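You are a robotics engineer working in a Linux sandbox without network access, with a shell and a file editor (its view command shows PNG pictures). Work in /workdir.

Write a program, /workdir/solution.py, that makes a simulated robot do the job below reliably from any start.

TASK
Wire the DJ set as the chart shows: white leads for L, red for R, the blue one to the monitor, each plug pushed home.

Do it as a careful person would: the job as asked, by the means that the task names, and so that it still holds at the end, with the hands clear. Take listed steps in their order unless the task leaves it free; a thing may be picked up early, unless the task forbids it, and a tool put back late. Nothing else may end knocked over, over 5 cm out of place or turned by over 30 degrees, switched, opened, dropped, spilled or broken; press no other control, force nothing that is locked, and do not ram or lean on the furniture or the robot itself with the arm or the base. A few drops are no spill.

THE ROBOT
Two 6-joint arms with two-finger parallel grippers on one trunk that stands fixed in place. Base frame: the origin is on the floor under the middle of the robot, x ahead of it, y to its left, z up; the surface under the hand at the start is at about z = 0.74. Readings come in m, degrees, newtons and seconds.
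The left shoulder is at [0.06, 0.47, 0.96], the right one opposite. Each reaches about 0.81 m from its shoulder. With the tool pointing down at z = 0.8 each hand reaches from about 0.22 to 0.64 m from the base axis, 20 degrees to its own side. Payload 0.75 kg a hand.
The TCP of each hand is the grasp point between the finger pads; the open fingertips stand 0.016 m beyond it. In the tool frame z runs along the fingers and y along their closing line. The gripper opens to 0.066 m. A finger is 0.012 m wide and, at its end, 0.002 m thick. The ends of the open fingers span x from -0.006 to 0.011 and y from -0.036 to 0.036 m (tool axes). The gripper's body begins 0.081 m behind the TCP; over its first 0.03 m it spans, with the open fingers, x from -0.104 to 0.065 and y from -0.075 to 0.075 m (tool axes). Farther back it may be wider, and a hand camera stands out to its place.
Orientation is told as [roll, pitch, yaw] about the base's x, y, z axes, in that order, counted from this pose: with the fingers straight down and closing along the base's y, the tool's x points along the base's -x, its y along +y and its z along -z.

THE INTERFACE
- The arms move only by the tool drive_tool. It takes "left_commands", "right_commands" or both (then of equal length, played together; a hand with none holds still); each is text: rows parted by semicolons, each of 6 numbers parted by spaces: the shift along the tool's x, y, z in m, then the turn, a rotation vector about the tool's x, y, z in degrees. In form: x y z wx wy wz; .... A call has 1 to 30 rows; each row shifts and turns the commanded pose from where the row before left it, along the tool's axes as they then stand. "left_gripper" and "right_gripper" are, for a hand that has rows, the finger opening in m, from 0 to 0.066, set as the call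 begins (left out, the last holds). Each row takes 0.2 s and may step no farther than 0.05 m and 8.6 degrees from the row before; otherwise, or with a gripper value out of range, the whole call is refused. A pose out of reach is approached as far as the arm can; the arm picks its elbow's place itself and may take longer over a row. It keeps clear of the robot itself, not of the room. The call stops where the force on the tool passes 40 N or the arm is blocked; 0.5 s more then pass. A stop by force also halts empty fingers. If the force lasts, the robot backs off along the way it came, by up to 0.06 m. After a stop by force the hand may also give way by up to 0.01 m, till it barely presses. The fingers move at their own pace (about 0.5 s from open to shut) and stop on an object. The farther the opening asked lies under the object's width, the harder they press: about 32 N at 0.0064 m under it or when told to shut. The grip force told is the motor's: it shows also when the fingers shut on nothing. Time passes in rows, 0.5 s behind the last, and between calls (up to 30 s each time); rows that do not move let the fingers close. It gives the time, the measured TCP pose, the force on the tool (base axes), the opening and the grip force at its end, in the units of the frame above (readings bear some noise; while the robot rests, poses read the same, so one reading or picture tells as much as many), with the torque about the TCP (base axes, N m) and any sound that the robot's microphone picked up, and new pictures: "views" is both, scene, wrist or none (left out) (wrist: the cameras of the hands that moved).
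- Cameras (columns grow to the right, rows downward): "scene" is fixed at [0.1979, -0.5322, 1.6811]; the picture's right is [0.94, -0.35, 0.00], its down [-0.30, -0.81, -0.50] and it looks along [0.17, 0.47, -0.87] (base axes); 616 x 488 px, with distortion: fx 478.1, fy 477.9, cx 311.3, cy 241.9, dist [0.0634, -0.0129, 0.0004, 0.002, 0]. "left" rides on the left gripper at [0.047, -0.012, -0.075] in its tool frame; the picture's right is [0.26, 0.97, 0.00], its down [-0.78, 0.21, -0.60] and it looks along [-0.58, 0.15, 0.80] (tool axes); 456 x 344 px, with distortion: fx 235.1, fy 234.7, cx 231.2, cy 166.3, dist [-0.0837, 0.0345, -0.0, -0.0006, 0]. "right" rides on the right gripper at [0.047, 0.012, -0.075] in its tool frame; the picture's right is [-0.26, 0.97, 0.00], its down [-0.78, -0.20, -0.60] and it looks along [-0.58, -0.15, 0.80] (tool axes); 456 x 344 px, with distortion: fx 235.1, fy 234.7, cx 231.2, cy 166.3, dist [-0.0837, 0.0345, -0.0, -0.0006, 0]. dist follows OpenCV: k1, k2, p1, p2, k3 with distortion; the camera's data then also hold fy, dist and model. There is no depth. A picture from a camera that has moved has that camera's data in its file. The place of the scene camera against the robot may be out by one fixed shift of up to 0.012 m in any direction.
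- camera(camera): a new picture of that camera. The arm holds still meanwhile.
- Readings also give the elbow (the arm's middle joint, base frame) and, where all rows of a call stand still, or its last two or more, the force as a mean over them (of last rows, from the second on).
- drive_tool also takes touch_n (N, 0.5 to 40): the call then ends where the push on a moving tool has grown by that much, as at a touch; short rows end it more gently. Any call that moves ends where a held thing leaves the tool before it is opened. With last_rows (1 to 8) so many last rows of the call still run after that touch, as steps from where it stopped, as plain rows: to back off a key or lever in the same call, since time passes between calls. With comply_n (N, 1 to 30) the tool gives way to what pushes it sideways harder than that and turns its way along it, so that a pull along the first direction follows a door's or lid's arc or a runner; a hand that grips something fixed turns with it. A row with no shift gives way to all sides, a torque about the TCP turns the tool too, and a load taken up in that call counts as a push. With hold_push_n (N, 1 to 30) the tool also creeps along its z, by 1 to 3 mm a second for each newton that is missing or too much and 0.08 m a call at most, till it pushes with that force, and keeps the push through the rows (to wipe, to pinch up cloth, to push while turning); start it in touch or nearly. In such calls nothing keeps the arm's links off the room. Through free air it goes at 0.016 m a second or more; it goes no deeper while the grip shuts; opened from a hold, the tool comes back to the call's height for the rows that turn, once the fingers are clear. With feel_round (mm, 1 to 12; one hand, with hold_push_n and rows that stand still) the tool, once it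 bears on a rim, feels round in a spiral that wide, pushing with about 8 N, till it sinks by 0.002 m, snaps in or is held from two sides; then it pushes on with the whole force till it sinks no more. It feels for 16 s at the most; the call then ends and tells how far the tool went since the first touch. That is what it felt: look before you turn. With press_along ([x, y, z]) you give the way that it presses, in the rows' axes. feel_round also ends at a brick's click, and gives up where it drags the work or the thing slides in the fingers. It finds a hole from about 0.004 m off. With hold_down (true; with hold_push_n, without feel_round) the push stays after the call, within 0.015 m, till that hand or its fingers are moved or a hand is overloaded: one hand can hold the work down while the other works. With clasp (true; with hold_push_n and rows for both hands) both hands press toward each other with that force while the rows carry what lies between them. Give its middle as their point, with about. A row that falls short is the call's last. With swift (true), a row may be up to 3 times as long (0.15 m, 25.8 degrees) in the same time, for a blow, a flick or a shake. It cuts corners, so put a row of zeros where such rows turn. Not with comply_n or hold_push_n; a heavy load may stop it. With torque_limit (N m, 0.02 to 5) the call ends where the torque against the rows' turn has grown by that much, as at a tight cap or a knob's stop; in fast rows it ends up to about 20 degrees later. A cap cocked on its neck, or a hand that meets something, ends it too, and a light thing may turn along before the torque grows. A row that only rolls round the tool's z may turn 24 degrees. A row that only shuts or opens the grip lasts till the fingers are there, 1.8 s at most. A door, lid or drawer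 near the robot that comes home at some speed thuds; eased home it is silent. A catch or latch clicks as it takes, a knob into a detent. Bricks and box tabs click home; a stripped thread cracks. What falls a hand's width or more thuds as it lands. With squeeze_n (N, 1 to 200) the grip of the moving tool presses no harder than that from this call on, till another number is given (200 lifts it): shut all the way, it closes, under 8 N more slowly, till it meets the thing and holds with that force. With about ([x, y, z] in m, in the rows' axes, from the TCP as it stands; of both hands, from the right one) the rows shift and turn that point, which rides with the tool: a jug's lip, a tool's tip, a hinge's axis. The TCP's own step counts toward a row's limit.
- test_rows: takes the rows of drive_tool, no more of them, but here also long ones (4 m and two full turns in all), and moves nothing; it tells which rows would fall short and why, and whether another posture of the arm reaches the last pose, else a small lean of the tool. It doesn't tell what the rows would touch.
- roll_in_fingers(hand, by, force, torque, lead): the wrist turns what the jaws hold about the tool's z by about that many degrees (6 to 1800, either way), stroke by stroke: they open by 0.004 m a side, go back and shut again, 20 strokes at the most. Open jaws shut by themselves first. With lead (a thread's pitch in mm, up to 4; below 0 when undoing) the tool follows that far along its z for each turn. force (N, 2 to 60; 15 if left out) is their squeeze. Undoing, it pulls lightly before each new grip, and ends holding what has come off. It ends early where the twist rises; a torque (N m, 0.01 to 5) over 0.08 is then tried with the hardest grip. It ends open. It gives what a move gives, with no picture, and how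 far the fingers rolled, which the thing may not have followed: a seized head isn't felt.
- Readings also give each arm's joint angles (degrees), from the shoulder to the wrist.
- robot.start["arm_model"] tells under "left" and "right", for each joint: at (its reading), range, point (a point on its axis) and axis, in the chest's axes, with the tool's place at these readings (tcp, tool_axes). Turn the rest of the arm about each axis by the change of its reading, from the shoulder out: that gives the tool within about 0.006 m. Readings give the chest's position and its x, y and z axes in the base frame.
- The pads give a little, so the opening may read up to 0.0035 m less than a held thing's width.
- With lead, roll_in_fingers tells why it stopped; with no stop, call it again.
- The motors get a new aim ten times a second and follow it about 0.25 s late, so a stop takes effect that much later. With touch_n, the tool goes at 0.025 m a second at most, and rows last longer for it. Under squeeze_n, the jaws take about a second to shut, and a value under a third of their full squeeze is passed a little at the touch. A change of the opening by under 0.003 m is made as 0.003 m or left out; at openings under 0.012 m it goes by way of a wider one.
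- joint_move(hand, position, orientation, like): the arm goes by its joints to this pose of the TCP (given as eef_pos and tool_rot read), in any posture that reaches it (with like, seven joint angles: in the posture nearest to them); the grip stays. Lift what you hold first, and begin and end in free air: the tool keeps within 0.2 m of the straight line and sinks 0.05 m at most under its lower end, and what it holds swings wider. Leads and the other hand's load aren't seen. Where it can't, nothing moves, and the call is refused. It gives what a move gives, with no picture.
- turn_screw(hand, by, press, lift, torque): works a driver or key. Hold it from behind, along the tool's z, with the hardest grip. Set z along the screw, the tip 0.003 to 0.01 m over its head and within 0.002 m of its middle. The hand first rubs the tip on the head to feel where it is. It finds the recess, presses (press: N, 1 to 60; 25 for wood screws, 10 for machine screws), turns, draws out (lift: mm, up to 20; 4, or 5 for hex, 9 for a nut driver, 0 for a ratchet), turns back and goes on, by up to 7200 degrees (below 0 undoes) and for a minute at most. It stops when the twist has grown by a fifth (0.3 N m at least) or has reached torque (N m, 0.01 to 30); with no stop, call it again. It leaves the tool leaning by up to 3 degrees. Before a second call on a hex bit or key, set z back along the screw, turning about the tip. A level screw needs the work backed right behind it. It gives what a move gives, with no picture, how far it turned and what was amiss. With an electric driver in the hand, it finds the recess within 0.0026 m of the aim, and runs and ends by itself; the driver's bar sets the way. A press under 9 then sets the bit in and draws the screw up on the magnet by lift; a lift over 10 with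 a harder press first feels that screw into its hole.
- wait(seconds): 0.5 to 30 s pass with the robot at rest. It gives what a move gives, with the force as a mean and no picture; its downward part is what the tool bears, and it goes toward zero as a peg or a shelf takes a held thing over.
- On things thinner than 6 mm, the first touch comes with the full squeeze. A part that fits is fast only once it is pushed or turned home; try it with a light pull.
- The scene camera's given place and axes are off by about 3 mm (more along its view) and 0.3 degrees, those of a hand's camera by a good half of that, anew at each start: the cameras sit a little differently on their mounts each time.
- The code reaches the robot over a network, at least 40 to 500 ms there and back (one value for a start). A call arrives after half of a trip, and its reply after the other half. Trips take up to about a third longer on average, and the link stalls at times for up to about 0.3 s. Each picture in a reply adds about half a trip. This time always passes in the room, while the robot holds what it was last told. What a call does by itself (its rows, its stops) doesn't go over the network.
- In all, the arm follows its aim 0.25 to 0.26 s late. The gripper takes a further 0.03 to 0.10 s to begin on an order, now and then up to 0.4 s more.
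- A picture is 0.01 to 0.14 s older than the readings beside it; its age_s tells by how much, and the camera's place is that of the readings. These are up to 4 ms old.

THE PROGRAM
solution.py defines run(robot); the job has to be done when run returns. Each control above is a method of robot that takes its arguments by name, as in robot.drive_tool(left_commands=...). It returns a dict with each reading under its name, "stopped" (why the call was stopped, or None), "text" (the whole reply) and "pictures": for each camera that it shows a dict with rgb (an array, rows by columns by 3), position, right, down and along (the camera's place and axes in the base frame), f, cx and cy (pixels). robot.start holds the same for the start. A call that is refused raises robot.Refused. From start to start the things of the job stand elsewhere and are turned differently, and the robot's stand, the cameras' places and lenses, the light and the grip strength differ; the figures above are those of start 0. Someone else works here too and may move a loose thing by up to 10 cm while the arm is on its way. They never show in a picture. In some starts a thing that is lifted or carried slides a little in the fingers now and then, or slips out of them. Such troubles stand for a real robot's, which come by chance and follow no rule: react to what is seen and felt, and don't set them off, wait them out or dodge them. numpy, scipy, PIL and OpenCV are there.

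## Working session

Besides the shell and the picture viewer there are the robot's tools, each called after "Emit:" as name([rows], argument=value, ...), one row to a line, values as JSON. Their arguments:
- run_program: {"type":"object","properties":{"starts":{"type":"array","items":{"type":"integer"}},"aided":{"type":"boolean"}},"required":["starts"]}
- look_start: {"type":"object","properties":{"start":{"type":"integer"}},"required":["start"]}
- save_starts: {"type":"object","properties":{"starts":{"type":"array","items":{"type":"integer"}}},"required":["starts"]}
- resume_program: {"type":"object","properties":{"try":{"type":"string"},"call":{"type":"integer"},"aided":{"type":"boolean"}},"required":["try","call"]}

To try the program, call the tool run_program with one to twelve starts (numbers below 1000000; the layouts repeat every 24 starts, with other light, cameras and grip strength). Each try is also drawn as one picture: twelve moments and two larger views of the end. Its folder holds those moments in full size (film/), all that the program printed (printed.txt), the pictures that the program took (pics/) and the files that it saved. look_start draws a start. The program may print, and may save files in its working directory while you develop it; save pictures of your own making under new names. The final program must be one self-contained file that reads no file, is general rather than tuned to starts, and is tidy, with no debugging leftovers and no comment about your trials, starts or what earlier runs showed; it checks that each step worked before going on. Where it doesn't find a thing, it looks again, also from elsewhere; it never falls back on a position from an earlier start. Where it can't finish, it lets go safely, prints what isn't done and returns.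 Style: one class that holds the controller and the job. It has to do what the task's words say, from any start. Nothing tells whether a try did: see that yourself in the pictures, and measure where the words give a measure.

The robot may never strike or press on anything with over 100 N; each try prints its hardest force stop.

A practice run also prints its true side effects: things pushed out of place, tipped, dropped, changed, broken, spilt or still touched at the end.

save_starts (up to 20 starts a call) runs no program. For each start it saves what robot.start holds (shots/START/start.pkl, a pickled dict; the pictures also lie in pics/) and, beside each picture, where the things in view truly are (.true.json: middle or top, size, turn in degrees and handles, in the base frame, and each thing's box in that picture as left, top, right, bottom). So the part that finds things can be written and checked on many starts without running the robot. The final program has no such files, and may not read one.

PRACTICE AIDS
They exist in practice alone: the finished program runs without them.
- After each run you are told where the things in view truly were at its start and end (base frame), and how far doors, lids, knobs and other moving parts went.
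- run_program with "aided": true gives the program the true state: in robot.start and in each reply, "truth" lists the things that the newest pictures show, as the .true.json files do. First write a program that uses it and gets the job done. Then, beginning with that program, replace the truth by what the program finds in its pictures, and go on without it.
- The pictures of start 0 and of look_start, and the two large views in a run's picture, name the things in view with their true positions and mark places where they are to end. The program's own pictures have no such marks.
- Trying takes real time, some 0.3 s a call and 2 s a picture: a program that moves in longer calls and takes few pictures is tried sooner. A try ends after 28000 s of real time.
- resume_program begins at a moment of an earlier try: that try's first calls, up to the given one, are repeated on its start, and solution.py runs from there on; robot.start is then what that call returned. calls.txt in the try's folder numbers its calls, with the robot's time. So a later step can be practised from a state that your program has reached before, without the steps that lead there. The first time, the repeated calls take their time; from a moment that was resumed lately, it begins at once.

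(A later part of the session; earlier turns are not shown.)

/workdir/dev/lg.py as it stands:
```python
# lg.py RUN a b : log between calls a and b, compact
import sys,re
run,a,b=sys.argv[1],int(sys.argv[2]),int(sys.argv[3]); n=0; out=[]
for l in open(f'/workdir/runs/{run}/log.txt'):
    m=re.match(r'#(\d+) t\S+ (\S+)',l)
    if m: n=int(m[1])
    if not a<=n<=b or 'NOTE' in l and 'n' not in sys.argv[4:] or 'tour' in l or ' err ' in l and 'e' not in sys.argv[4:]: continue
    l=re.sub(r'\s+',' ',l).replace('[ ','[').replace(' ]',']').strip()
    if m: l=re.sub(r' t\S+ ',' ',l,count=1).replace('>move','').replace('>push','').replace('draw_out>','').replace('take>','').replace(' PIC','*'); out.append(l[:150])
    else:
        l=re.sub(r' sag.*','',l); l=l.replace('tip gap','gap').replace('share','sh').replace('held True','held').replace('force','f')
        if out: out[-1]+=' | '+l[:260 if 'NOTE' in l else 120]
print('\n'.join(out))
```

```bash
cd /workdir; cat src/15_space.py; cat dev/tail_trace.py; cat dev/t38.py dev/rec.py dev/resume.py
```

```text
    # ---- Free space ----

    def socket(self, name):
        """The middle of a socket's mouth and the direction into it."""
        socket = SOCKETS[name]
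        device = self.devices[socket.device]
        across = level(device.heading + np.pi / 2)
        return device.centre + across * (socket.along - DEVICES[socket.device].along), level(device.heading)

    def obstacles(self):
        """Boxes as origin, heading, low corner and high corner, with heights from the floor."""
        mixer = self.devices["mixer"].centre
        boxes = [(X * PLATFORM_EDGE, 0.0, (-1, -1, PLATFORM_TOP - 0.04), (0, 1, PLATFORM_TOP)),
                 (mixer, 0.0, (-1, TABLE_HALF, 0), (1, 1, 2)),
                 (mixer, 0.0, (0.04, -0.33, 0), (0.2, 0.33, 0.85))]
        for name, device in self.devices.items():
            half, top = DEVICES[name].half, DEVICES[name].top
            boxes.append((device.centre, device.heading, (0, -half, 0), (0.16, half, top)))
        for name in SOCKETS:
            if self.state[name] != "empty":
                mouth, inward = self.socket(name)
                boxes.append((mouth, heading_of(inward), (-0.05, -BODY_RADIUS, mouth[2] - BODY_RADIUS),
                              (0, BODY_RADIUS, mouth[2] + BODY_RADIUS)))
        return [(origin * [1, 1, 0], turn(Z * heading), np.array(low), np.array(high))
                for origin, heading, low, high in boxes]

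    def clearance(self, place, rotation, opening, boxes, load=()):
        """How near the hand and the points of its load come to the boxes, or its body to the table."""
        finger = self.finger_shape + Y * opening / 2
        points = place + np.vstack([self.hand_shape, finger, finger * [1, -1, 1], *load]) @ rotation.T
        nearest = min(points[:len(self.hand_shape), 2].min() - TABLE, 0.03)
        for origin, axes, low, high in boxes:
            middle = (place - origin) @ axes
            if norm(middle - np.clip(middle, low, high)) < 0.2:
                local = (points - origin) @ axes
                beyond = np.maximum(low - local, local - high)
                nearest = min(nearest, (norm(np.maximum(beyond, 0)) + np.minimum(beyond.max(axis=1), 0)).min())
        return nearest

    def easiest(self, side, options, opening):
        """Of options with a cost and poses, the one that leaves joints and hand most room.

        Its ease is at most 1, and below 0 if it can't be done.
        """
        boxes, best = self.obstacles(), None

        def ease(option, room):
            return room - 2 if room < 0.33 else max(min(room, 1) - option.cost, 0.01 * room)

        for option in options:
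            option.room = min(self.margin(side, *pose) for pose in option.poses) / 15
        for option in sorted(options, key=lambda o: -ease(o, o.room)):
            if best and ease(option, option.room) <= best.ease:
                break
            read = self.forward(side, self.solve(side, *option.poses[0]))  # The robot guards its platform by this.
            gap = min(self.clearance(*read, opening, boxes[:1]) - 0.003,
                      *(self.clearance(*pose, opening, boxes) for pose in option.poses))
            option.side, option.ease = side, ease(option, min(option.room, gap / 0.011))
            if not best or option.ease > best.ease:
                best = option
        return best

    def way(self, side, place, rotation):
        """Poses that lead to this one by way of the lowest height at which nothing is near."""
        arm, boxes, start = self.arms[side], self.obstacles(), self.pose(side)
        load = [arm.held.centre + np.outer(np.linspace(CONE_END, PIN_TIP, 8), arm.held.axis)] if arm.held else []
        opening = 2 * BODY_RADIUS if arm.held else max(arm.opening, 0.04)
        needed = min(self.clearance(*pose, opening, boxes, load) for pose in (start, (place, rotation)))
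        for height in np.arange(0.815, 1.02, 0.025):
            poses = [(np.r_[p[:2], height], r) for p, r in (start, (place, rotation)) if p[2] < height]
            poses.append((place, rotation))
            if all(self.clearance(*self.forward(side, q + arm.offset), opening, boxes, load)
                   >= min(0.018, needed - 0.002) for q in self.route(side, poses, 0.025)):
                break
        return poses

    def station(self, side, x, y, z, heading, tilt):
        """A pose for looking; it shifts with the row of devices, the more the farther out it is."""
        face, middle, _ = self.devices["mixer"].centre if self.devices else np.zeros(3)
        return (np.array([x + 0.7 * max(face - 0.51, 0), y * (OUTWARD[side] + middle / 0.45), z]),
                attitude(heading * DEG * OUTWARD[side], tilt * DEG))

    def viewpoint(self, side, point, short):
        """A pose from which a hand's camera sees a point well, at least this much short of it."""
        shoulder = self.arms[side].shoulder * [1, 1, 0]
        away = point * [1, 1, 0] - shoulder
        reach = np.clip(norm(away) - short, 0.22, 0.47)
        tilt = np.clip(np.arctan2(norm(away) - reach + 0.03, 0.3) - 45 * DEG, -25 * DEG, 15 * DEG)
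        return shoulder + unit(away) * reach + Z * 0.97, attitude(heading_of(away), tilt)

    def travel(self, side, place, rotation, **options):
        """Bring a tool to a pose round all obstacles, with the other arm out of the way if that is free."""
        other = OTHER[side]
        rest = self.station(other, *SURVEYS[0][0])
        if norm(self.pose(other)[0] - rest[0]) > 0.03 and not self.arms[other].held:
            self.move({other: self.way(other, *rest)})
        if self.arms[side].adrift:
            self.anchor(side)
        self.move({side: self.way(side, place, rotation)}, 0.028 if self.arms[side].held else 0.04, **options)



# ======== development tracer (not part of the program) ========
import copy, inspect as _inspect, pickle, time, traceback, os
_LOG = open('log.txt', 'w', buffering=1); _REC = open('rec.pkl', 'wb'); _W = [None]; _N = [0]
np.set_printoptions(suppress=True, linewidth=250, precision=1)
def _say(*a): print(*a, file=_LOG)
def _mm(v): return np.round(np.asarray(v, float) * 1000, 1)
def _light(w):
    return copy.deepcopy(dict(arms=w.arms, devices=w.devices, state=w.state, plugs=w.plugs, checks=w.checks))
def _pack(r):
    r = dict(r); r['pictures'] = {k: {**p, 'rgb': cv2.imencode('.png', p['rgb'], [cv2.IMWRITE_PNG_COMPRESSION, 1])[1]} for k, p in r.get('pictures', {}).items()}
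    return r
class _Proxy:
    def __init__(s, robot):
        s._r = robot; s.start = robot.start; s.Refused = robot.Refused
        pickle.dump((0, 'start', None, _pack(robot.start), None), _REC)
    def __getattr__(s, name):
        def call(**kw):
            st = [f.function for f in _inspect.stack(0)[1:] if f.function in vars(Wiring) and f.function not in ('send', 'wire', 'connect', 'attempt', 'step', 'next_plug', 'plug_in', 'press')][::-1]
            r = getattr(s._r, name)(**kw); _N[0] += 1
            hs = [h for h in SIDES if h + '_commands' in kw] or [kw.get('hand', kw.get('camera', 'left'))]
            _say(f"#{_N[0]} t{r.get('clock')} {'>'.join(st)}", *[f"{h[0]}{_mm(r[h+'_eef_pos'])} F{np.round(r[h+'_wrist_force']).astype(int)} o{r[h+'_opening']*1000:.1f}" for h in hs if h + '_eef_pos' in r],
                 'PIC' * bool(r.get('pictures')), 'HEARD ' + str(r['heard']) if r.get('heard') else '', 'STOP ' + r['stopped'][:170] if r.get('stopped') else '',
                 *[l[:200] for l in r['text'].split('\n') if (':' not in l[:45] or 'short' in l and 'stopped' not in l) and 'joints allow' not in l])
            pickle.dump((_N[0], '>'.join(st), kw, _pack(r), _light(_W[0])), _REC); _REC.flush()
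            return r
        return call
def _wrap(name, after):
    f = getattr(Wiring, name)
    def g(self, *a, **k):
        out = f(self, *a, **k)
        try: after(self, out, *a, **k)
        except Exception: _say('trace error', name, traceback.format_exc(limit=1))
        return out
    setattr(Wiring, name, g)
def _moved(w, out, goals, *a, **k):
    for h, poses in goals.items():
        p, R = w.pose(h); e = p - poses[-1][0]; r = turn_of(R @ poses[-1][1].T) / DEG
        if norm(e) > .004 or norm(r) > 1.5 or os.environ.get('ALLERR'): _say('     err', h[0], _mm(e), r, 'sag', w.arms[h].sag / DEG, 'play', w.arms[h].play / DEG)
_wrap('move', _moved)
_wrap('calibrate', lambda w, o, v: _say('  CAL', o, *[w.arms[h].offset / DEG for h in SIDES], *[_mm(w.arms[h].mount_shift) for h in SIDES], _mm(w.devices['mixer'].centre) if w.devices else ''))
_AB = dict(zip(SOCKETS, 'MON aL aR 1L 1R BOO mL mR 2L 2R bL bR pL pR'.split()))
def _pl(p): return _AB[p.socket] + (f":{p.centre[0]*1000:.0f},{p.centre[1]*1000:.0f},{heading_of(p.axis)/DEG:.0f}" if p.centre is not None else '') + '?' * (not p.seen)
_wrap('note', lambda w, o, v, c=COLOURS, were=None: _say('  NOTE', ' '.join(_pl(p) for p in w.loose() if p.colour in c)))
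_wrap('prepare', lambda w, o: _say('== PAIRS', ' '.join(_pl(p) for p in w.loose()), 'mixer', _mm(w.devices['mixer'].centre)))
_wrap('next_plug', lambda w, p, l: _say('== NEXT #%d' % _N[0], _pl(p), 'tug' if p.balks > 1 or not p.seen else 'draw' if w.to_draw(p) else 'ease %.2f' % w.plan(p, p.socket).ease + (',%s:%.1f' % (_AB[w.blocking(p).plug.socket], w.blocking(p).harm) if w.blocking(p).harm > .25 else ''), 'missing', *[_pl(q) for q in l if not q.seen]))
_wrap('follow', lambda w, o, p: _say('== LAID', _pl(p), 'mate', _pl(w.plugs[MATE[p.socket]])))
_wrap('free_spot', lambda w, o, *a: _say('  spot', _mm(o[:2]), o[2]))
def _held(w, o, v):
    h = w.arms[v.side].held; _say('  held', o, _mm(h.centre), 'tilt %.1f yaw %.1f' % (np.arctan2(h.axis[2], -h.axis[0]) / DEG, h.axis[1] / DEG), 'tip', _mm(h.centre + h.axis * PIN_TIP), 'share %.2f' % max(_S[-16:])); _S.clear()
_wrap('measure_held', _held)
_W.append(0); _W.append(0)
_S = []
def _fp(w, o, *a, **k):
    if k.get('shaded'): _S.append(o.share)
_wrap('fit_plug', _fp)
def _fr(w, o, *a, **k): _W[2] = o.share
_wrap('fit_ring', _fr)
_wrap('refine', lambda w, o, n, v, *a: _say('  ring', n, o, _mm(w.socket(n)[0]), '%.1f' % (heading_of(w.socket(n)[1]) / DEG), 'share %.2f' % _W[2], len(v)))
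def _tip(w, o, side, name, *a):
    if w.arms[side].held:
        g, m = w.tip_offset(side, name); _say('  tip gap', _mm(g), 'miss', _mm(m), *(['force', str(a[1])] if len(a) > 1 else ['->', o]))
for _n in ('line_up', 'enter', 'push', 'push_home'): _wrap(_n, _tip)
_wrap('plug_in', lambda w, o, s, n: _say('== RESULT', n, w.state[n], 'device', _mm(w.devices[SOCKETS[n].device].centre)))
_wrap('locate', lambda w, o, n, v: _say('  locate', n, o, _mm(w.socket(n)[0]), '%.0f' % (heading_of(w.socket(n)[1]) / DEG)))
_wrap('inspect', lambda w, o, n, v: _say('== INSPECT', n, w.state[n], 'gap', None if o is None else _mm(o)))
_print = print
def print(*a, **k):
    if not k: _print('!! #%d' % _N[0], *a, file=_LOG)
    if k or a[0] != 'Setback:': _print(*a, **k)
    if a and a[0] == 'Setback:':
        _N.append(0)
        if len(_N) > _LIMIT: raise _Stop()
class _Stop(BaseException): pass
_LIMIT = 10
def run(robot):
    w = _W[0] = Wiring(_Proxy(robot))
    try: w.wire()
    except _Stop: _print('stopped', sum(v in ('home', 'checked') for v in w.state.values()), 'home')
    except Exception:
        _say(traceback.format_exc()); raise
    _say('== END', w.state)
    try: w.let_go(); w.tour(SURVEYS[0])
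    except Exception: pass
from rec import *
import glob,sys,re
R=recs('030_start22',lambda n,st,r:n==358); print(R[358].r['text']); print({k:v for k,v in R[358].r.items() if k not in('text','pictures') and not k.startswith(('left','right','chest'))})
for d in sorted(glob.glob('../runs/030_*')+glob.glob('../runs/029_*')):
    run=d.split('/')[-1]; R=recs(run,lambda n,st,r:st.endswith('push') or st.endswith('ease_off')); w=Wiring(Record(start=unpack(R[0].r))); seq=[]
    for n in sorted(R)[1:]:
        r=R[n]
        if n+1 not in R or not r.st.endswith('push'): continue
        side='left' if 'left_commands' in r.kw else 'right'; w.arms=r.state['arms']; w.reply=r.r; arm=w.arms[side]
        p,Rm=w.forward(side,arm.command)
        for row in r.kw[side+'_commands'].split(';'):
            v=np.array(row.split(),float); p=p+Rm@v[:3]; Rm=Rm@turn(v[3:]*DEG)
        q=w.inverse(side,p,Rm,w.joints(side)); pm,Rr=w.read_pose(side); dq=(q-w.joints(side))/DEG
        F=r.r[side+'_wrist_force']; dt=r.r['clock']-R[n-1].r['clock'] if n-1 in R else 0
        if r.r['stopped'] or norm(p-pm)>.075: print(run,n,r.st[:5],side[0],'y%.0f'%(pm[1]*1e3),'off %.0f'%(1e3*norm(p-pm)),'rot %.1f'%(norm(turn_of(Rm@Rr.T))/DEG),dq.round(1),'F',np.round(F),'dt %.1f'%dt,(r.r['stopped'] or '')[:60],r.r.get('heard') or '')
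from dbg import *
def recs(run,want=None):
    f=open(f'/workdir/runs/{run}/rec.pkl','rb'); out={}
    while True:
        try: n,st,kw,r,state=pickle.load(f)
        except Exception: break
        if n==0 or want is None or want(n,st,r): out[n]=Record(n=n,st=st,kw=kw,r=r,state=state)
    return out
def unpack(r): return {**r,'pictures':{k:{**p,'rgb':cv2.imdecode(p['rgb'],-1)} for k,p in r.get('pictures',{}).items()}}
def at(R,n):
    import copy
    w=Wiring(Record(start=unpack(R[0].r))); w.reply=unpack(R[n].r); vars(w).update(copy.deepcopy(R[n].state))
    if 'left_eef_pos' not in w.reply: w.reply={**R[max(k for k in R if k<n and 'left_eef_pos' in R[k].r)].r,**w.reply}
    return w
def rgb(w,h): return w.reply['pictures'][h]['rgb']
# resume.py RUN n [steps]: solution.py that goes on from call n of a recorded run
from rec import *
import sys,base64,zlib,subprocess
run,n=sys.argv[1],int(sys.argv[2]); steps=int(sys.argv[3]) if len(sys.argv)>3 else 120
R=recs(run,lambda k,st,r: k in (n,n+1))
def plain(o):
    if isinstance(o,Record): return ('R',{k:plain(v) for k,v in vars(o).items()})
    if isinstance(o,dict): return {k:plain(v) for k,v in o.items()}
    if isinstance(o,np.ndarray): return ('A',o.tolist())
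    if isinstance(o,np.generic): return o.item()
    if isinstance(o,tuple): return ('T',[plain(v) for v in o])
    return o
s0={k:v for k,v in R[0].r.items() if k not in('truth','text')}; s0['pictures']={h:{k:v for k,v in p.items() if k!='rgb'} for h,p in s0['pictures'].items()}
blob=base64.b64encode(zlib.compress(repr((plain(s0),plain({**R[n+1].state,"checks":R[n].state["checks"],"plugs":R[n].state["plugs"]}))).encode())).decode()
t=open('tail_trace.py').read().replace("    w = _W[0] = Wiring(_Proxy(robot))\n    try: w.wire()\n",f'''    import base64, zlib
    def back(o):
        if isinstance(o, tuple): return Record(**back(o[1])) if o[0] == 'R' else np.array(o[1]) if o[0] == 'A' else tuple(back(v) for v in o[1])
        return {{k: back(v) for k, v in o.items()}} if isinstance(o, dict) else o
    s0, st = map(back, eval(zlib.decompress(base64.b64decode({blob!r}))))
    for p in s0['pictures'].values(): p['rgb'] = np.zeros((2, 2, 3), np.uint8)
    w = _W[0] = Wiring(_Proxy(Record(start=s0, Refused=robot.Refused)))
    w.robot._r = robot; w.reply = robot.start
    for key in ('arms', 'plugs'):
        for k, v in st.pop(key).items(): vars(getattr(w, key)[k]).update(vars(v))
    vars(w).update(st)
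    try:
        w.let_go(); w.survey(False)
        for _ in range({steps}):
            if w.attempt(w.step) is False: break
''')
open('tail_resume.py','w').write(t); subprocess.run(['python3','build.py','tail_resume.py'])
```

```bash
cd /workdir/dev; wc -l o38.txt; grep -n "" o38.txt | awk 'NR<=8' | cut -c1-400; grep -E "030_start(22|0|12|16|8) " o38.txt | cut -c1-200 | head -90
```

```text
87 o38.txt
1:clock: 1048.8
2:left_eef_pos: [0.2459, 0.4379, 0.9977]
3:left_tool_rot: [3.9, 16.1, 0.4]
4:left_wrist_force: [-0.2, 0.0, 0.5]
5:left_moment: [0.03, 0.02, 0.01]
6:left_opening: 0.0659
7:left_gripper_force: 0.0
8:left_joint angles: [10.6, -19.8, 0.0, 123.9, -0.8, 92.4, 10.5]
030_start0 367 push_ l y21 off 84 rot 7.3 [-6.7 -1.7 -0.9 -2.1 -1. 0.4] F [-29. 2. -3.] dt 1.5 
030_start0 368 push_ l y21 off 84 rot 7.3 [-6.8 -1.7 -1. -1.7 -0.9 0.2] F [-29. 2. -1.] dt 1.4 
030_start0 369 push_ l y21 off 84 rot 7.2 [-6.8 -1.8 -0.8 -1.5 -1. 0.1] F [-29. 3. -1.] dt 1.5 snap
030_start0 398 push_ r y-36 off 86 rot 7.4 [-7. -1.4 -1. -2.9 -1.3 0.4] F [-31. 0. -1.] dt 1.4 
030_start0 399 push_ r y-36 off 96 rot 8.3 [-7.8 -1.4 -1.2 -3.2 -1.4 0.4] F [-2. -1. 2.] dt 1.5 stopped in row 3 (right hand): the arm was blocked; the comm 
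030_start0 415 check r y-36 off 80 rot 6.6 [-6.6 -1.1 -1.8 -2.6 -0.3 -0.2] F [-31. -5. -1.] dt 1.4 
030_start0 416 check r y-36 off 97 rot 8.0 [-8.2 -1. -1.8 -3. -0.2 -0.1] F [-1. -3. -0.] dt 1.5 stopped in row 3 (right hand): the arm was blocked; the comm 
030_start0 430 check r y-36 off 87 rot 7.2 [-7.2 -1.3 -1.4 -2.9 -0.6 0.1] F [-33. -5. -1.] dt 1.4 
030_start0 431 check r y-36 off 99 rot 8.3 [-8.4 -1.2 -1.5 -3.2 -0.6 0.2] F [-4. -4. -2.] dt 1.4 stopped in row 3 (right hand): the arm was blocked; the comm 
030_start12 632 push_ r y8 off 80 rot 6.5 [-6.8 -1.6 -0.1 -2.1 -1.8 -0.1] F [-27. -1. 1.] dt 1.5 
030_start12 633 push_ r y8 off 92 rot 7.6 [-7.8 -1.9 -0.1 -2.4 -2. -0. ] F [-32. -4. -2.] dt 1.4 
030_start12 634 push_ r y6 off 105 rot 8.5 [-9. -1.3 -0.6 -2.7 -1.8 -0. ] F [ -5. -10. -2.] dt 1.4 stopped in row 3 (right hand): the arm was blocked; the comm 
030_start12 649 check l y13 off 76 rot 6.3 [-6.5 -1.4 -1. -2.4 -0.4 -0.1] F [-26. 0. -1.] dt 1.5 
030_start12 650 check l y13 off 86 rot 6.9 [-7.5 -1.3 -1. -2.7 -0.7 -0.4] F [ 2. -2. -0.] dt 1.9 stopped in row 3 (left hand): the arm was blocked; the comma 
030_start12 666 check l y13 off 76 rot 6.2 [-6.4 -1.1 -1.2 -2.8 -0.5 -0.1] F [-29. 3. -1.] dt 1.5 
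030_start12 667 check l y13 off 90 rot 7.3 [-7.8 -1.1 -0.8 -3.2 -0.8 -0. ] F [ 2. -4. -0.] dt 1.6 stopped in row 3 (left hand): the arm was blocked; the comma 
030_start16 391 push_ r y-43 off 76 rot 6.4 [-6.2 -1. -1.7 -1.6 -0.6 -0.1] F [-30. -2. -0.] dt 1.3 
030_start16 392 push_ r y-43 off 88 rot 7.4 [-7.4 -1.2 -1.5 -1.7 -0.8 -0.3] F [-31. -1. -0.] dt 1.2 
030_start16 393 push_ r y-44 off 99 rot 8.4 [-8.4 -1.1 -1.9 -1.7 -1. -0.3] F [-4. -6. -3.] dt 1.2 stopped in row 3 (right hand): the arm was blocked; the comm 
030_start16 408 check r y-43 off 80 rot 6.6 [-6.7 -1.5 -1. -2.8 -0.3 0.2] F [-31. -2. -1.] dt 1.3 
030_start16 409 check r y-44 off 91 rot 7.4 [-7.8 -1.3 -1.3 -2.9 -0.2 -0. ] F [-2. -8. -2.] dt 1.4 stopped in row 3 (right hand): the arm was blocked; the comm 
030_start16 423 check r y-43 off 85 rot 7.4 [-7.3 -1.4 -1. -2.3 0.2 0.3] F [-27. 2. -0.] dt 1.2 
030_start16 424 check r y-44 off 95 rot 8.1 [-8.1 -1.4 -1.6 -2.9 -0.1 0.3] F [-5. -8. -3.] dt 1.3 stopped in row 3 (right hand): the arm was blocked; the comm 
030_start22 355 push_ r y-76 off 76 rot 6.8 [-6.2 -0.6 -2.1 -3.1 -1. 0.3] F [-30. -3. -1.] dt 1.3 
030_start22 356 push_ r y-76 off 86 rot 7.4 [-7.4 -0.9 -1.8 -2.6 -0.8 0.1] F [-29. -0. -1.] dt 1.4 
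030_start22 357 push_ r y-76 off 87 rot 7.6 [-7.5 -1. -1.6 -2.4 -1.1 0.1] F [-32. -0. -2.] dt 1.3 
030_start22 358 push_ r y-76 off 90 rot 7.5 [-7.7 -0.5 -2.5 -2.4 -0.9 -0.4] F [-9. -8. -2.] dt 1.9 
030_start22 359 push_ r y-76 off 110 rot 9.4 [-9.6 -0.3 -2.2 -3.2 -0.8 0.3] F [-9. 3. 3.] dt 1.3 
030_start8 399 push_ r y-85 off 81 rot 7.0 [-6.7 -0.3 -3. -2.7 -0.1 -0.1] F [-28. 3. -0.] dt 1.4 
030_start8 400 push_ r y-85 off 84 rot 7.2 [-6.9 -0.5 -3.1 -2.8 -0.5 -0.2] F [-29. 2. -1.] dt 1.5 
030_start8 401 push_ r y-84 off 88 rot 7.6 [-7.2 -0.6 -3.3 -2.9 -0.6 -0.4] F [-37. -5. -2.] dt 1.4 
030_start8 416 check r y-85 off 75 rot 6.6 [-6.1 -0.8 -3. -2.9 -0.3 -0.3] F [-32. -2. -2.] dt 1.5 
030_start8 417 check r y-85 off 85 rot 7.3 [-7.1 -0.6 -3. -2.9 -0.3 -0.2] F [-33. 1. -2.] dt 1.4 
030_start8 418 check r y-87 off 90 rot 7.9 [-7.5 -0.3 -3.7 -3.2 -0.3 -0.1] F [-2. -4. -0.] dt 1.6 stopped in row 3 (right hand): the arm was blocked; the comm 
030_start8 434 check r y-85 off 81 rot 7.2 [-6.8 -1.5 -1.3 -3. -1.1 0.1] F [-31. 1. -2.] dt 1.5 
030_start8 435 check r y-84 off 87 rot 7.6 [-7.4 -1.5 -1.5 -3.1 -1.2 0. ] F [-34. 1. -2.] dt 1.4 
030_start8 436 check r y-86 off 91 rot 8.1 [-7.7 -1.1 -2.2 -3.4 -1.1 0.1] F [-5. -7. -0.] dt 1.5 stopped in row 3 (right hand): the arm was blocked; the comm 
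```

```bash
cd /workdir/dev; python3 lg.py 030_start22 340 385 | cut -c1-260
```

```text
#340 line_up r[463.4 -76.2 796.6] F[-5 -6 1] o12.5* | held [2.4 -0.1 13.3] tilt 22.1 yaw 0.4 tip [-41.4 0.2 31.1] sh 0.93 | ring MAIN R True [525.7 -76. 783.9] 0.0 sh 1.00 3 | gap 12.1 miss [0. 0.6 0.2] -> 0.0
#341 enter r[469.3 -76.3 797.6] F[-4 -6 0] o12.5
#342 enter>feel r[477.5 -76.7 798.1] F[-7 -6 2] o12.5
#343 enter r[480.9 -76.3 799.] F[-5 -6 0] o12.5 | gap -5.8 miss [0. 0. 0.5] f 0
#344 enter r[484.7 -75.8 798.3] F[-6 -7 1] o12.5 | gap -9.6 miss [0. 0.4 -0.2] f 0
#345 enter r[487. -75.7 798.6] F[-12 -7 3] o12.5 | gap -11.8 miss [0. 0.4 -0.3] f 4
#346 enter r[487.5 -75.4 798.6] F[-15 -8 3] o12.5 | gap -12.3 miss [0. 0.6 -0.3] f 4
#347 enter r[489.8 -76.1 798.1] F[-12 -3 1] o12.5 | gap -14.5 miss [0. 0.2 -1.1] f 8 | gap -14.5 miss [0. 0.2 -1.1] -> True
#348 push_home r[490.8 -76. 798.1] F[-12 -5 3] o12.5 | gap -15.5 miss [0. 0.1 -1.] f 4
#349 push_home r[493.8 -75.9 798.1] F[-18 -7 2] o12.5 | gap -18.5 miss [0. 0.1 -1.1] f 8
#350 push_home r[494.1 -75.9 798.] F[-15 -3 3] o12.5 | gap -18.8 miss [0. 0.1 -1.1] f 8
#351 push_home r[494.9 -76. 798.1] F[-20 -5 1] o12.5 | gap -19.6 miss [0. 0.1 -1.3] f 12
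#352 push_home r[495.8 -75.9 797.8] F[-20 2 2] o12.5 | gap -20.5 miss [0. -0.1 -1.5] f 16
#353 push_home r[496.9 -75.9 797.8] F[-28 -5 0] o12.5 | gap -21.6 miss [0. -0.1 -1.6] f 20
#354 push_home r[497.8 -76. 797.9] F[-30 -2 -2] o12.5 | gap -22.5 miss [0. -0.2 -1.5] f 24
#355 push_home r[498.2 -76. 797.9] F[-30 -3 -1] o12.5 | gap -22.9 miss [0. 0. -1.5] f 28
#356 push_home r[501.6 -76.3 797.8] F[-29 0 -1] o12.5 | gap -26.4 miss [0. -0.1 -0.9] f 32
#357 push_home r[504.8 -76.2 797.8] F[-32 0 -2] o12.5 | gap -29.6 miss [0. -0.1 -0.9] f 32
#358 push_home r[504.7 -76. 798.] F[-9 -8 -2] o12.5 | gap -29.5 miss [0. 0. -0.8] f 32
#359 push_home r[505. -76.5 797.7] F[-9 3 3] o12.5 | gap -29.8 miss [0. -0.2 -1.3] f 36
#360 push_home>ease_off r[503.4 -75.5 798.8] F[24 -9 -3] o12.5* | held [5.8 -0.2 12.6] tilt 20.9 yaw 0.2 tip [-38.4 0. 29.4] sh 0.65 | gap -24.8 miss [0. 0.6 0.4] -> None
#361 release>grip r[485. -64.5 795.9] F[12 -14 2] o28.6
#362 release r[399.5 -14.3 892.] F[0 0 -3] o26.6 | == RESULT MAIN R in device [525. -30.9 784.7]
#363 let_go>anchor r[398.7 -14.4 888.5] F[1 1 1] o26.6
#364 check>travel r[464.9 -76.6 830.5] F[1 0 2] o50.6* | == INSPECT MAIN R in gap None
#365 check>travel r[479.4 -61.9 862.8] F[-6 -7 0] o50.6* | == INSPECT MAIN R in gap None
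#366 check>travel r[440.2 -88.9 829.7] F[6 6 -2] o50.6* | == INSPECT MAIN R in gap None
#367 check r[468.8 -75.5 820.7] F[-5 -5 1] o24.5
#368 check>feel r[469.9 -76.4 798.4] F[-5 -3 12] o23.4
#369 check>grip r[469.7 -78. 788.2] F[2 1 2] o0.0
#370 check>ease_off r[470.3 -77.3 788.3] F[4 4 0] o0.0
#371 check>release>grip r[470.5 -76. 790.3] F[-1 -1 1] o15.0
#372 check>release r[458.1 -87.2 791.9] F[-4 -5 1] o16.8 STOP stopped in row 7 (right hand): the force on the tool passed its limit at 40 N (the readi | !! #372 Setback: stopped in row 7 (right hand): the f on the tool passed its limit at 40 N (the readings ar
#373 let_go r[450.4 -91.9 792.2] F[-5 -6 -1] o17.3 STOP stopped in row 5 (right hand): the force on the tool passed its limit at 40 N (the readings ar | !! #373 Setback: stopped in row 5 (right hand): the f on the tool passed its limit at 40 N (the readings ar
#374 let_go r[443.6 -96.3 792.8] F[-5 -4 -2] o17.8 STOP stopped in row 5 (right hand): the force on the tool passed its limit at 40 N (the readings ar | !! #374 Setback: stopped in row 5 (right hand): the f on the tool passed its limit at 40 N (the readings ar
#375 let_go r[433.7 -102.2 793.6] F[-3 -2 1] o18.6 STOP stopped in row 5 (right hand): the force on the tool passed its limit at 40 N (the readings ar | !! #375 Setback: stopped in row 5 (right hand): the f on the tool passed its limit at 40 N (the readings ar
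#376 let_go r[415.4 -99.7 843.8] F[2 4 -2] o18.9
#377 let_go>anchor r[413. -101.4 843.1] F[-2 -3 0] o18.9
#378 check>travel r[447.7 -64.7 829.5] F[-22 -6 4] o49.9* | == INSPECT MAIN R in gap None
#379 check>travel r[483.4 -67.5 861.1] F[-5 -6 0] o49.9* | == INSPECT MAIN R in gap None
#380 check>travel r[442.1 -87.3 832.5] F[5 6 -1] o49.9* | == INSPECT MAIN R in gap None
#381 check r[450.5 -71.6 819.4] F[-29 -14 9] o25.3
#382 check>feel r[452.8 -58.9 799.] F[-20 1 13] o23.7
#383 check>grip r[454. -63.6 794.1] F[-22 -5 13] o0.0
#384 check>ease_off r[453.6 -63.4 794.3] F[-7 -6 0] o0.0
#385 check>release>grip r[452.3 -57.2 796.2] F[4 7 -1] o25.0
```

```bash
cd /workdir/dev; python3 lg.py 030_start0 390 436 | cut -c1-200 | grep -v -E "release|anchor"; echo; python3 lg.py 030_start16 386 428 | cut -c1-200| grep -v -E "release|anchor"; for s in 0 16 8 12; do grep -E "INSPECT (MAIN|BOOTH)|RESULT (MAIN|BOOTH)" ../runs/030_start$s/log.txt | cut -c1-90; echo; done
```

```text
#390 enter r[485.7 -36.7 797.] F[-11 -6 1] o12.6 | gap -13.2 miss [0. -0.1 -0.8] f 4
#391 enter r[487.1 -36.3 797.1] F[-13 -7 2] o12.6 | gap -14.7 miss [0. 0.1 -0.7] f 4 | gap -14.7 miss [0. 0.1 -0.7] -> True
#392 push_home r[488.3 -36.2 796.9] F[-13 -7 1] o12.6 | gap -15.9 miss [0. 0.3 -0.8] f 4
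#393 push_home r[491.8 -36.5 797.1] F[-15 -5 -1] o12.6 | gap -19.4 miss [0. 0. -0.6] f 8
#394 push_home r[492.6 -36. 797.] F[-19 -7 1] o12.6 | gap -20.2 miss [0. 0.3 -0.9] f 8
#395 push_home r[493.5 -36.1 796.9] F[-22 -5 2] o12.6 | gap -21.0 miss [0. 0.2 -1.2] f 12
#396 push_home r[494.4 -35.9 796.9] F[-29 -7 3] o12.6 | gap -21.9 miss [0. 0.2 -1.5] f 16
#397 push_home r[494.8 -35.9 796.9] F[-33 -6 1] o12.6 | gap -22.3 miss [0. 0.2 -1.5] f 20
#398 push_home r[494.9 -35.9 797.2] F[-31 0 -1] o12.6 | gap -22.4 miss [0. 0.3 -1.2] f 24
#399 push_home r[494.4 -35.7 796.8] F[-2 -1 2] o12.6 STOP stopped in row 3 (right hand): the arm was blocked; the commanded pose is now the measured o | gap -21.9 miss [0. 0.4 -1.7] f 28
#400 push_home>ease_off r[494.2 -35.9 797.1] F[1 0 -11] o12.6* | held [1.6 0.5 12.9] tilt 23.4 yaw 0.4 tip [-41.8 0.9 31.7] sh 0.80 | gap -21.6 miss [0. 0.3 -1.4] -> None
#404 check>travel r[461.5 -35. 832.1] F[-4 -4 1] o49.6* | == INSPECT MAIN L in gap -21.6
#405 check r[468.8 -35.4 820.9] F[-5 -6 0] o23.7
#406 check>feel r[470. -35.6 790.4] F[1 2 1] o23.7
#407 check>grip r[469.9 -35.6 789.7] F[-1 0 3] o6.7
#408 check r[470.1 -34.5 789.2] F[-8 -8 4] o6.7 | gap -21.4 miss [0. 0.2 -1.8] f 0
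#409 check r[470.3 -34.4 789.2] F[-19 -9 2] o6.7 | gap -21.6 miss [0. 0.2 -2.2] f 4
#410 check r[470.5 -34.6 788.9] F[-17 7 3] o6.7 | gap -21.8 miss [0. -0.1 -2.8] f 8
#411 check r[472.4 -36.7 789.2] F[-25 -3 0] o6.7 | gap -23.7 miss [0. -2.4 -2.7] f 12
#412 check r[473.9 -36.4 789.4] F[-26 -4 -2] o6.7 | gap -25.2 miss [0. -2.4 -2.5] f 12
#413 check r[474.8 -36.2 789.5] F[-28 -7 -1] o6.7 | gap -26.1 miss [0. -2.4 -2.4] f 12
#414 check r[475.3 -36.2 789.5] F[-25 2 0] o6.7 | gap -26.6 miss [0. -2.3 -2.4] f 16
#415 check r[476. -36.2 789.7] F[-31 -5 -1] o6.7 | gap -27.3 miss [0. -2.1 -2.] f 20
#416 check r[476. -36.3 789.4] F[-1 -3 0] o6.7 STOP stopped in row 3 (right hand): the arm was blocked; the commanded pose is now the measured one | gap -27.3 miss [0. -2.2 -2.5] f 24
#417 check>ease_off r[475.7 -35.7 790.5] F[0 0 -8] o6.7
#421 check>travel r[462.6 -34.2 829.8] F[1 1 2] o49.6* | == INSPECT MAIN L in gap -26.8
#422 check r[476. -33.7 820.7] F[-6 -8 2] o23.7
#423 check>feel r[476.5 -35.8 790.8] F[1 1 2] o23.7
#424 check>grip r[476.5 -36.4 789.6] F[-2 -1 3] o7.0
#425 check r[476.6 -34.8 789.4] F[-13 -14 5] o7.0 | gap -27.5 miss [0. -0.4 -1.3] f 0
#426 check r[476.9 -35.5 789.] F[-21 -4 3] o7.0 | gap -27.8 miss [0. -1.1 -2.1] f 4
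#427 check r[477.1 -36. 789.] F[-20 4 3] o7.0 | gap -28.0 miss [0. -2. -2.4] f 8
#428 check r[477.6 -36.2 789.3] F[-26 -4 -1] o7.0 | gap -28.5 miss [0. -2.1 -2.1] f 12
#429 check r[478.3 -36.4 790.] F[-26 -2 0] o7.0 | gap -29.2 miss [0. -2.4 -1.3] f 16
#430 check r[478.7 -36.4 790.1] F[-33 -5 -1] o7.0 | gap -29.6 miss [0. -2.6 -1.1] f 20
#431 check r[478.5 -36.3 789.9] F[-4 -4 -2] o7.0 STOP stopped in row 3 (right hand): the arm was blocked; the commanded pose is now the measured one | gap -29.4 miss [0. -2.4 -1.5] f 24
#432 check>ease_off r[478.4 -36.1 790.1] F[1 1 -6] o7.0
#436 check>travel r[462.5 -34.2 829.6] F[1 1 2] o50.0* | == INSPECT MAIN L in gap -28.7

#386 push_home r[501.1 -43.8 793.5] F[-11 0 2] o12.3 | gap -17.7 miss [0. 0.5 -0.7] f 8
#387 push_home r[501.4 -43.7 793.5] F[-16 -3 1] o12.3 | gap -18.0 miss [0. 0.6 -0.7] f 8
#388 push_home r[502.3 -43.2 793.6] F[-23 -6 2] o12.3 | gap -18.9 miss [0. 1.2 -0.8] f 12
#389 push_home r[503.1 -43.2 793.4] F[-23 -2 0] o12.3 | gap -19.7 miss [0. 1.2 -1.] f 16
#390 push_home r[504. -42.9 793.3] F[-29 -4 0] o12.3 | gap -20.7 miss [0. 1.5 -1.] f 20
#391 push_home r[504.6 -42.9 793.4] F[-30 -2 0] o12.3 | gap -21.3 miss [0. 1.8 -0.8] f 24
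#392 push_home r[505.7 -42.7 793.4] F[-31 -1 0] o12.3 | gap -22.4 miss [0. 2. -0.7] f 28
#393 push_home r[506.3 -44.5 793.4] F[-4 -6 -3] o12.3 STOP stopped in row 3 (right hand): the arm was blocked; the commanded pose is now the measured  | gap -23.0 miss [0. 0.1 -0.8] f 32
#394 push_home>ease_off r[506.1 -44.2 793.2] F[-3 -3 -10] o12.3* | held [6.7 0.1 13.] tilt 24.8 yaw -0.5 tip [-36.2 -0.3 32.8] sh 0.70 | gap -21.5 miss [0. 0.1 -2.2] -> None
#398 check>travel r[474.4 -43.3 832.] F[-4 -5 1] o50.3* | == INSPECT MAIN L in gap -23.7
#399 check r[482.2 -43.3 821.] F[-5 -5 2] o24.3
#400 check>feel r[481.6 -45.6 787.4] F[-4 -5 2] o24.3
#401 check>grip r[481.5 -45.2 786.7] F[-3 -5 1] o6.6
#402 check r[481.4 -44.7 786.6] F[-7 -8 2] o6.5 | gap -22.8 miss [0. -1.1 -3.7] f 0
#403 check r[481.5 -44.7 786.] F[-14 0 4] o6.6 | gap -23.0 miss [0. -1. -4.7] f 4
#404 check r[481.5 -44.4 785.9] F[-20 0 2] o6.6 | gap -23.1 miss [0. -0.8 -4.9] f 8
#405 check r[481.5 -44.1 786.3] F[-25 -4 0] o6.6 | gap -23.1 miss [0. -0.8 -4.6] f 12
#406 check r[482. -43.9 786.1] F[-19 7 0] o6.6 | gap -23.6 miss [0. -0.8 -4.7] f 16
#407 check r[482.1 -43.6 786.6] F[-28 -5 -2] o6.6 | gap -23.7 miss [0. -0.3 -4.3] f 20
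#408 check r[482.4 -43.1 786.8] F[-31 -2 -1] o6.6 | gap -24.0 miss [0. 0.1 -4.1] f 24
#409 check r[482.3 -44.4 786.7] F[-2 -8 -2] o6.6 STOP stopped in row 3 (right hand): the arm was blocked; the commanded pose is now the measured one | gap -23.9 miss [0. -1.4 -4.2] f 28
#410 check>ease_off r[482.1 -44.2 786.6] F[-1 -3 -6] o6.6
#414 check>travel r[472.2 -42.5 829.1] F[0 0 2] o49.6* | == INSPECT MAIN L in gap -25.1
#415 check r[482.1 -43.8 815.6] F[-5 -4 2] o23.6
#416 check>feel r[484.7 -43. 790.] F[0 0 2] o23.6
#417 check>grip r[484.5 -44.1 788.5] F[-3 -6 4] o11.9
#418 check r[484.5 -43.7 788.4] F[-11 -11 4] o11.9 | gap -25.9 miss [0. -0. -1.1] f 0
#419 check r[484.7 -43.2 787.9] F[-18 -3 3] o11.9 | gap -26.2 miss [0. 0.3 -1.9] f 4
#420 check r[484.8 -43.5 787.8] F[-22 0 3] o11.8 | gap -26.3 miss [0. -0.1 -2.1] f 8
#421 check r[484.7 -43.3 788.] F[-24 -2 1] o11.8 | gap -26.2 miss [0. 0. -2.] f 12
#422 check r[485. -43. 788.1] F[-27 -2 0] o11.8 | gap -26.5 miss [0. 0.3 -1.9] f 16
#423 check r[486.1 -43.2 789.3] F[-27 2 0] o11.8 | gap -27.6 miss [0. 0.2 -0.3] f 20
#424 check r[483.6 -43.8 787.6] F[-5 -8 -3] o6.5 STOP stopped in row 3 (right hand): the arm was blocked; the commanded pose is now the measured one | gap -25.1 miss [0. -0.7 -2.7] f 24
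#425 check>ease_off r[483.4 -43.7 787.6] F[-1 0 -7] o6.5
== RESULT MAIN R home device [524.2 -31.3 784.7]
== RESULT BOOTH home device [525.2 -31.  784.9]
== RESULT MAIN L in device [522.5 -31.2 785.6]
== INSPECT MAIN L in gap -21.6
== INSPECT MAIN L in gap -26.8
== INSPECT MAIN L in gap -28.7
== INSPECT BOOTH home gap -29.6
== INSPECT MAIN L home gap -29.3
== INSPECT MAIN R home gap -28.8

== RESULT MAIN R home device [534.8 -28.1 784.5]
== RESULT BOOTH home device [534.4 -27.1 784.8]
== RESULT MAIN L in device [533.6 -27.8 785.3]
== INSPECT MAIN L in gap -23.7
== INSPECT MAIN L in gap -25.1
== INSPECT MAIN L in gap -27.1
== INSPECT BOOTH home gap -29.5
== INSPECT MAIN L home gap -29.6
== INSPECT MAIN R home gap -29.4

== RESULT MAIN R in device [530.9 -26.7 784.6]
== INSPECT MAIN R in gap -21.6
== INSPECT MAIN R in gap -24.5
== INSPECT MAIN R in gap -28.6
== RESULT BOOTH home device [532.9 -26.7 783.9]
== RESULT MAIN L home device [528.2 -26.8 785.5]
== INSPECT BOOTH home gap -29.8
== INSPECT MAIN L home gap -29.3
== INSPECT MAIN R home gap -28.3

== RESULT BOOTH home device [485.5  23.6 783.9]
== RESULT MAIN R home device [484.3  24.6 784.1]
== RESULT MAIN L in device [482.6  24.  784.8]
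== INSPECT MAIN L in gap -21.3
== INSPECT MAIN L in gap -23.2
== INSPECT MAIN L in gap -27.7
== INSPECT BOOTH home gap -29.0
== INSPECT MAIN L home gap None
== INSPECT MAIN L home gap -28.8
== INSPECT MAIN R home gap -38.7
```

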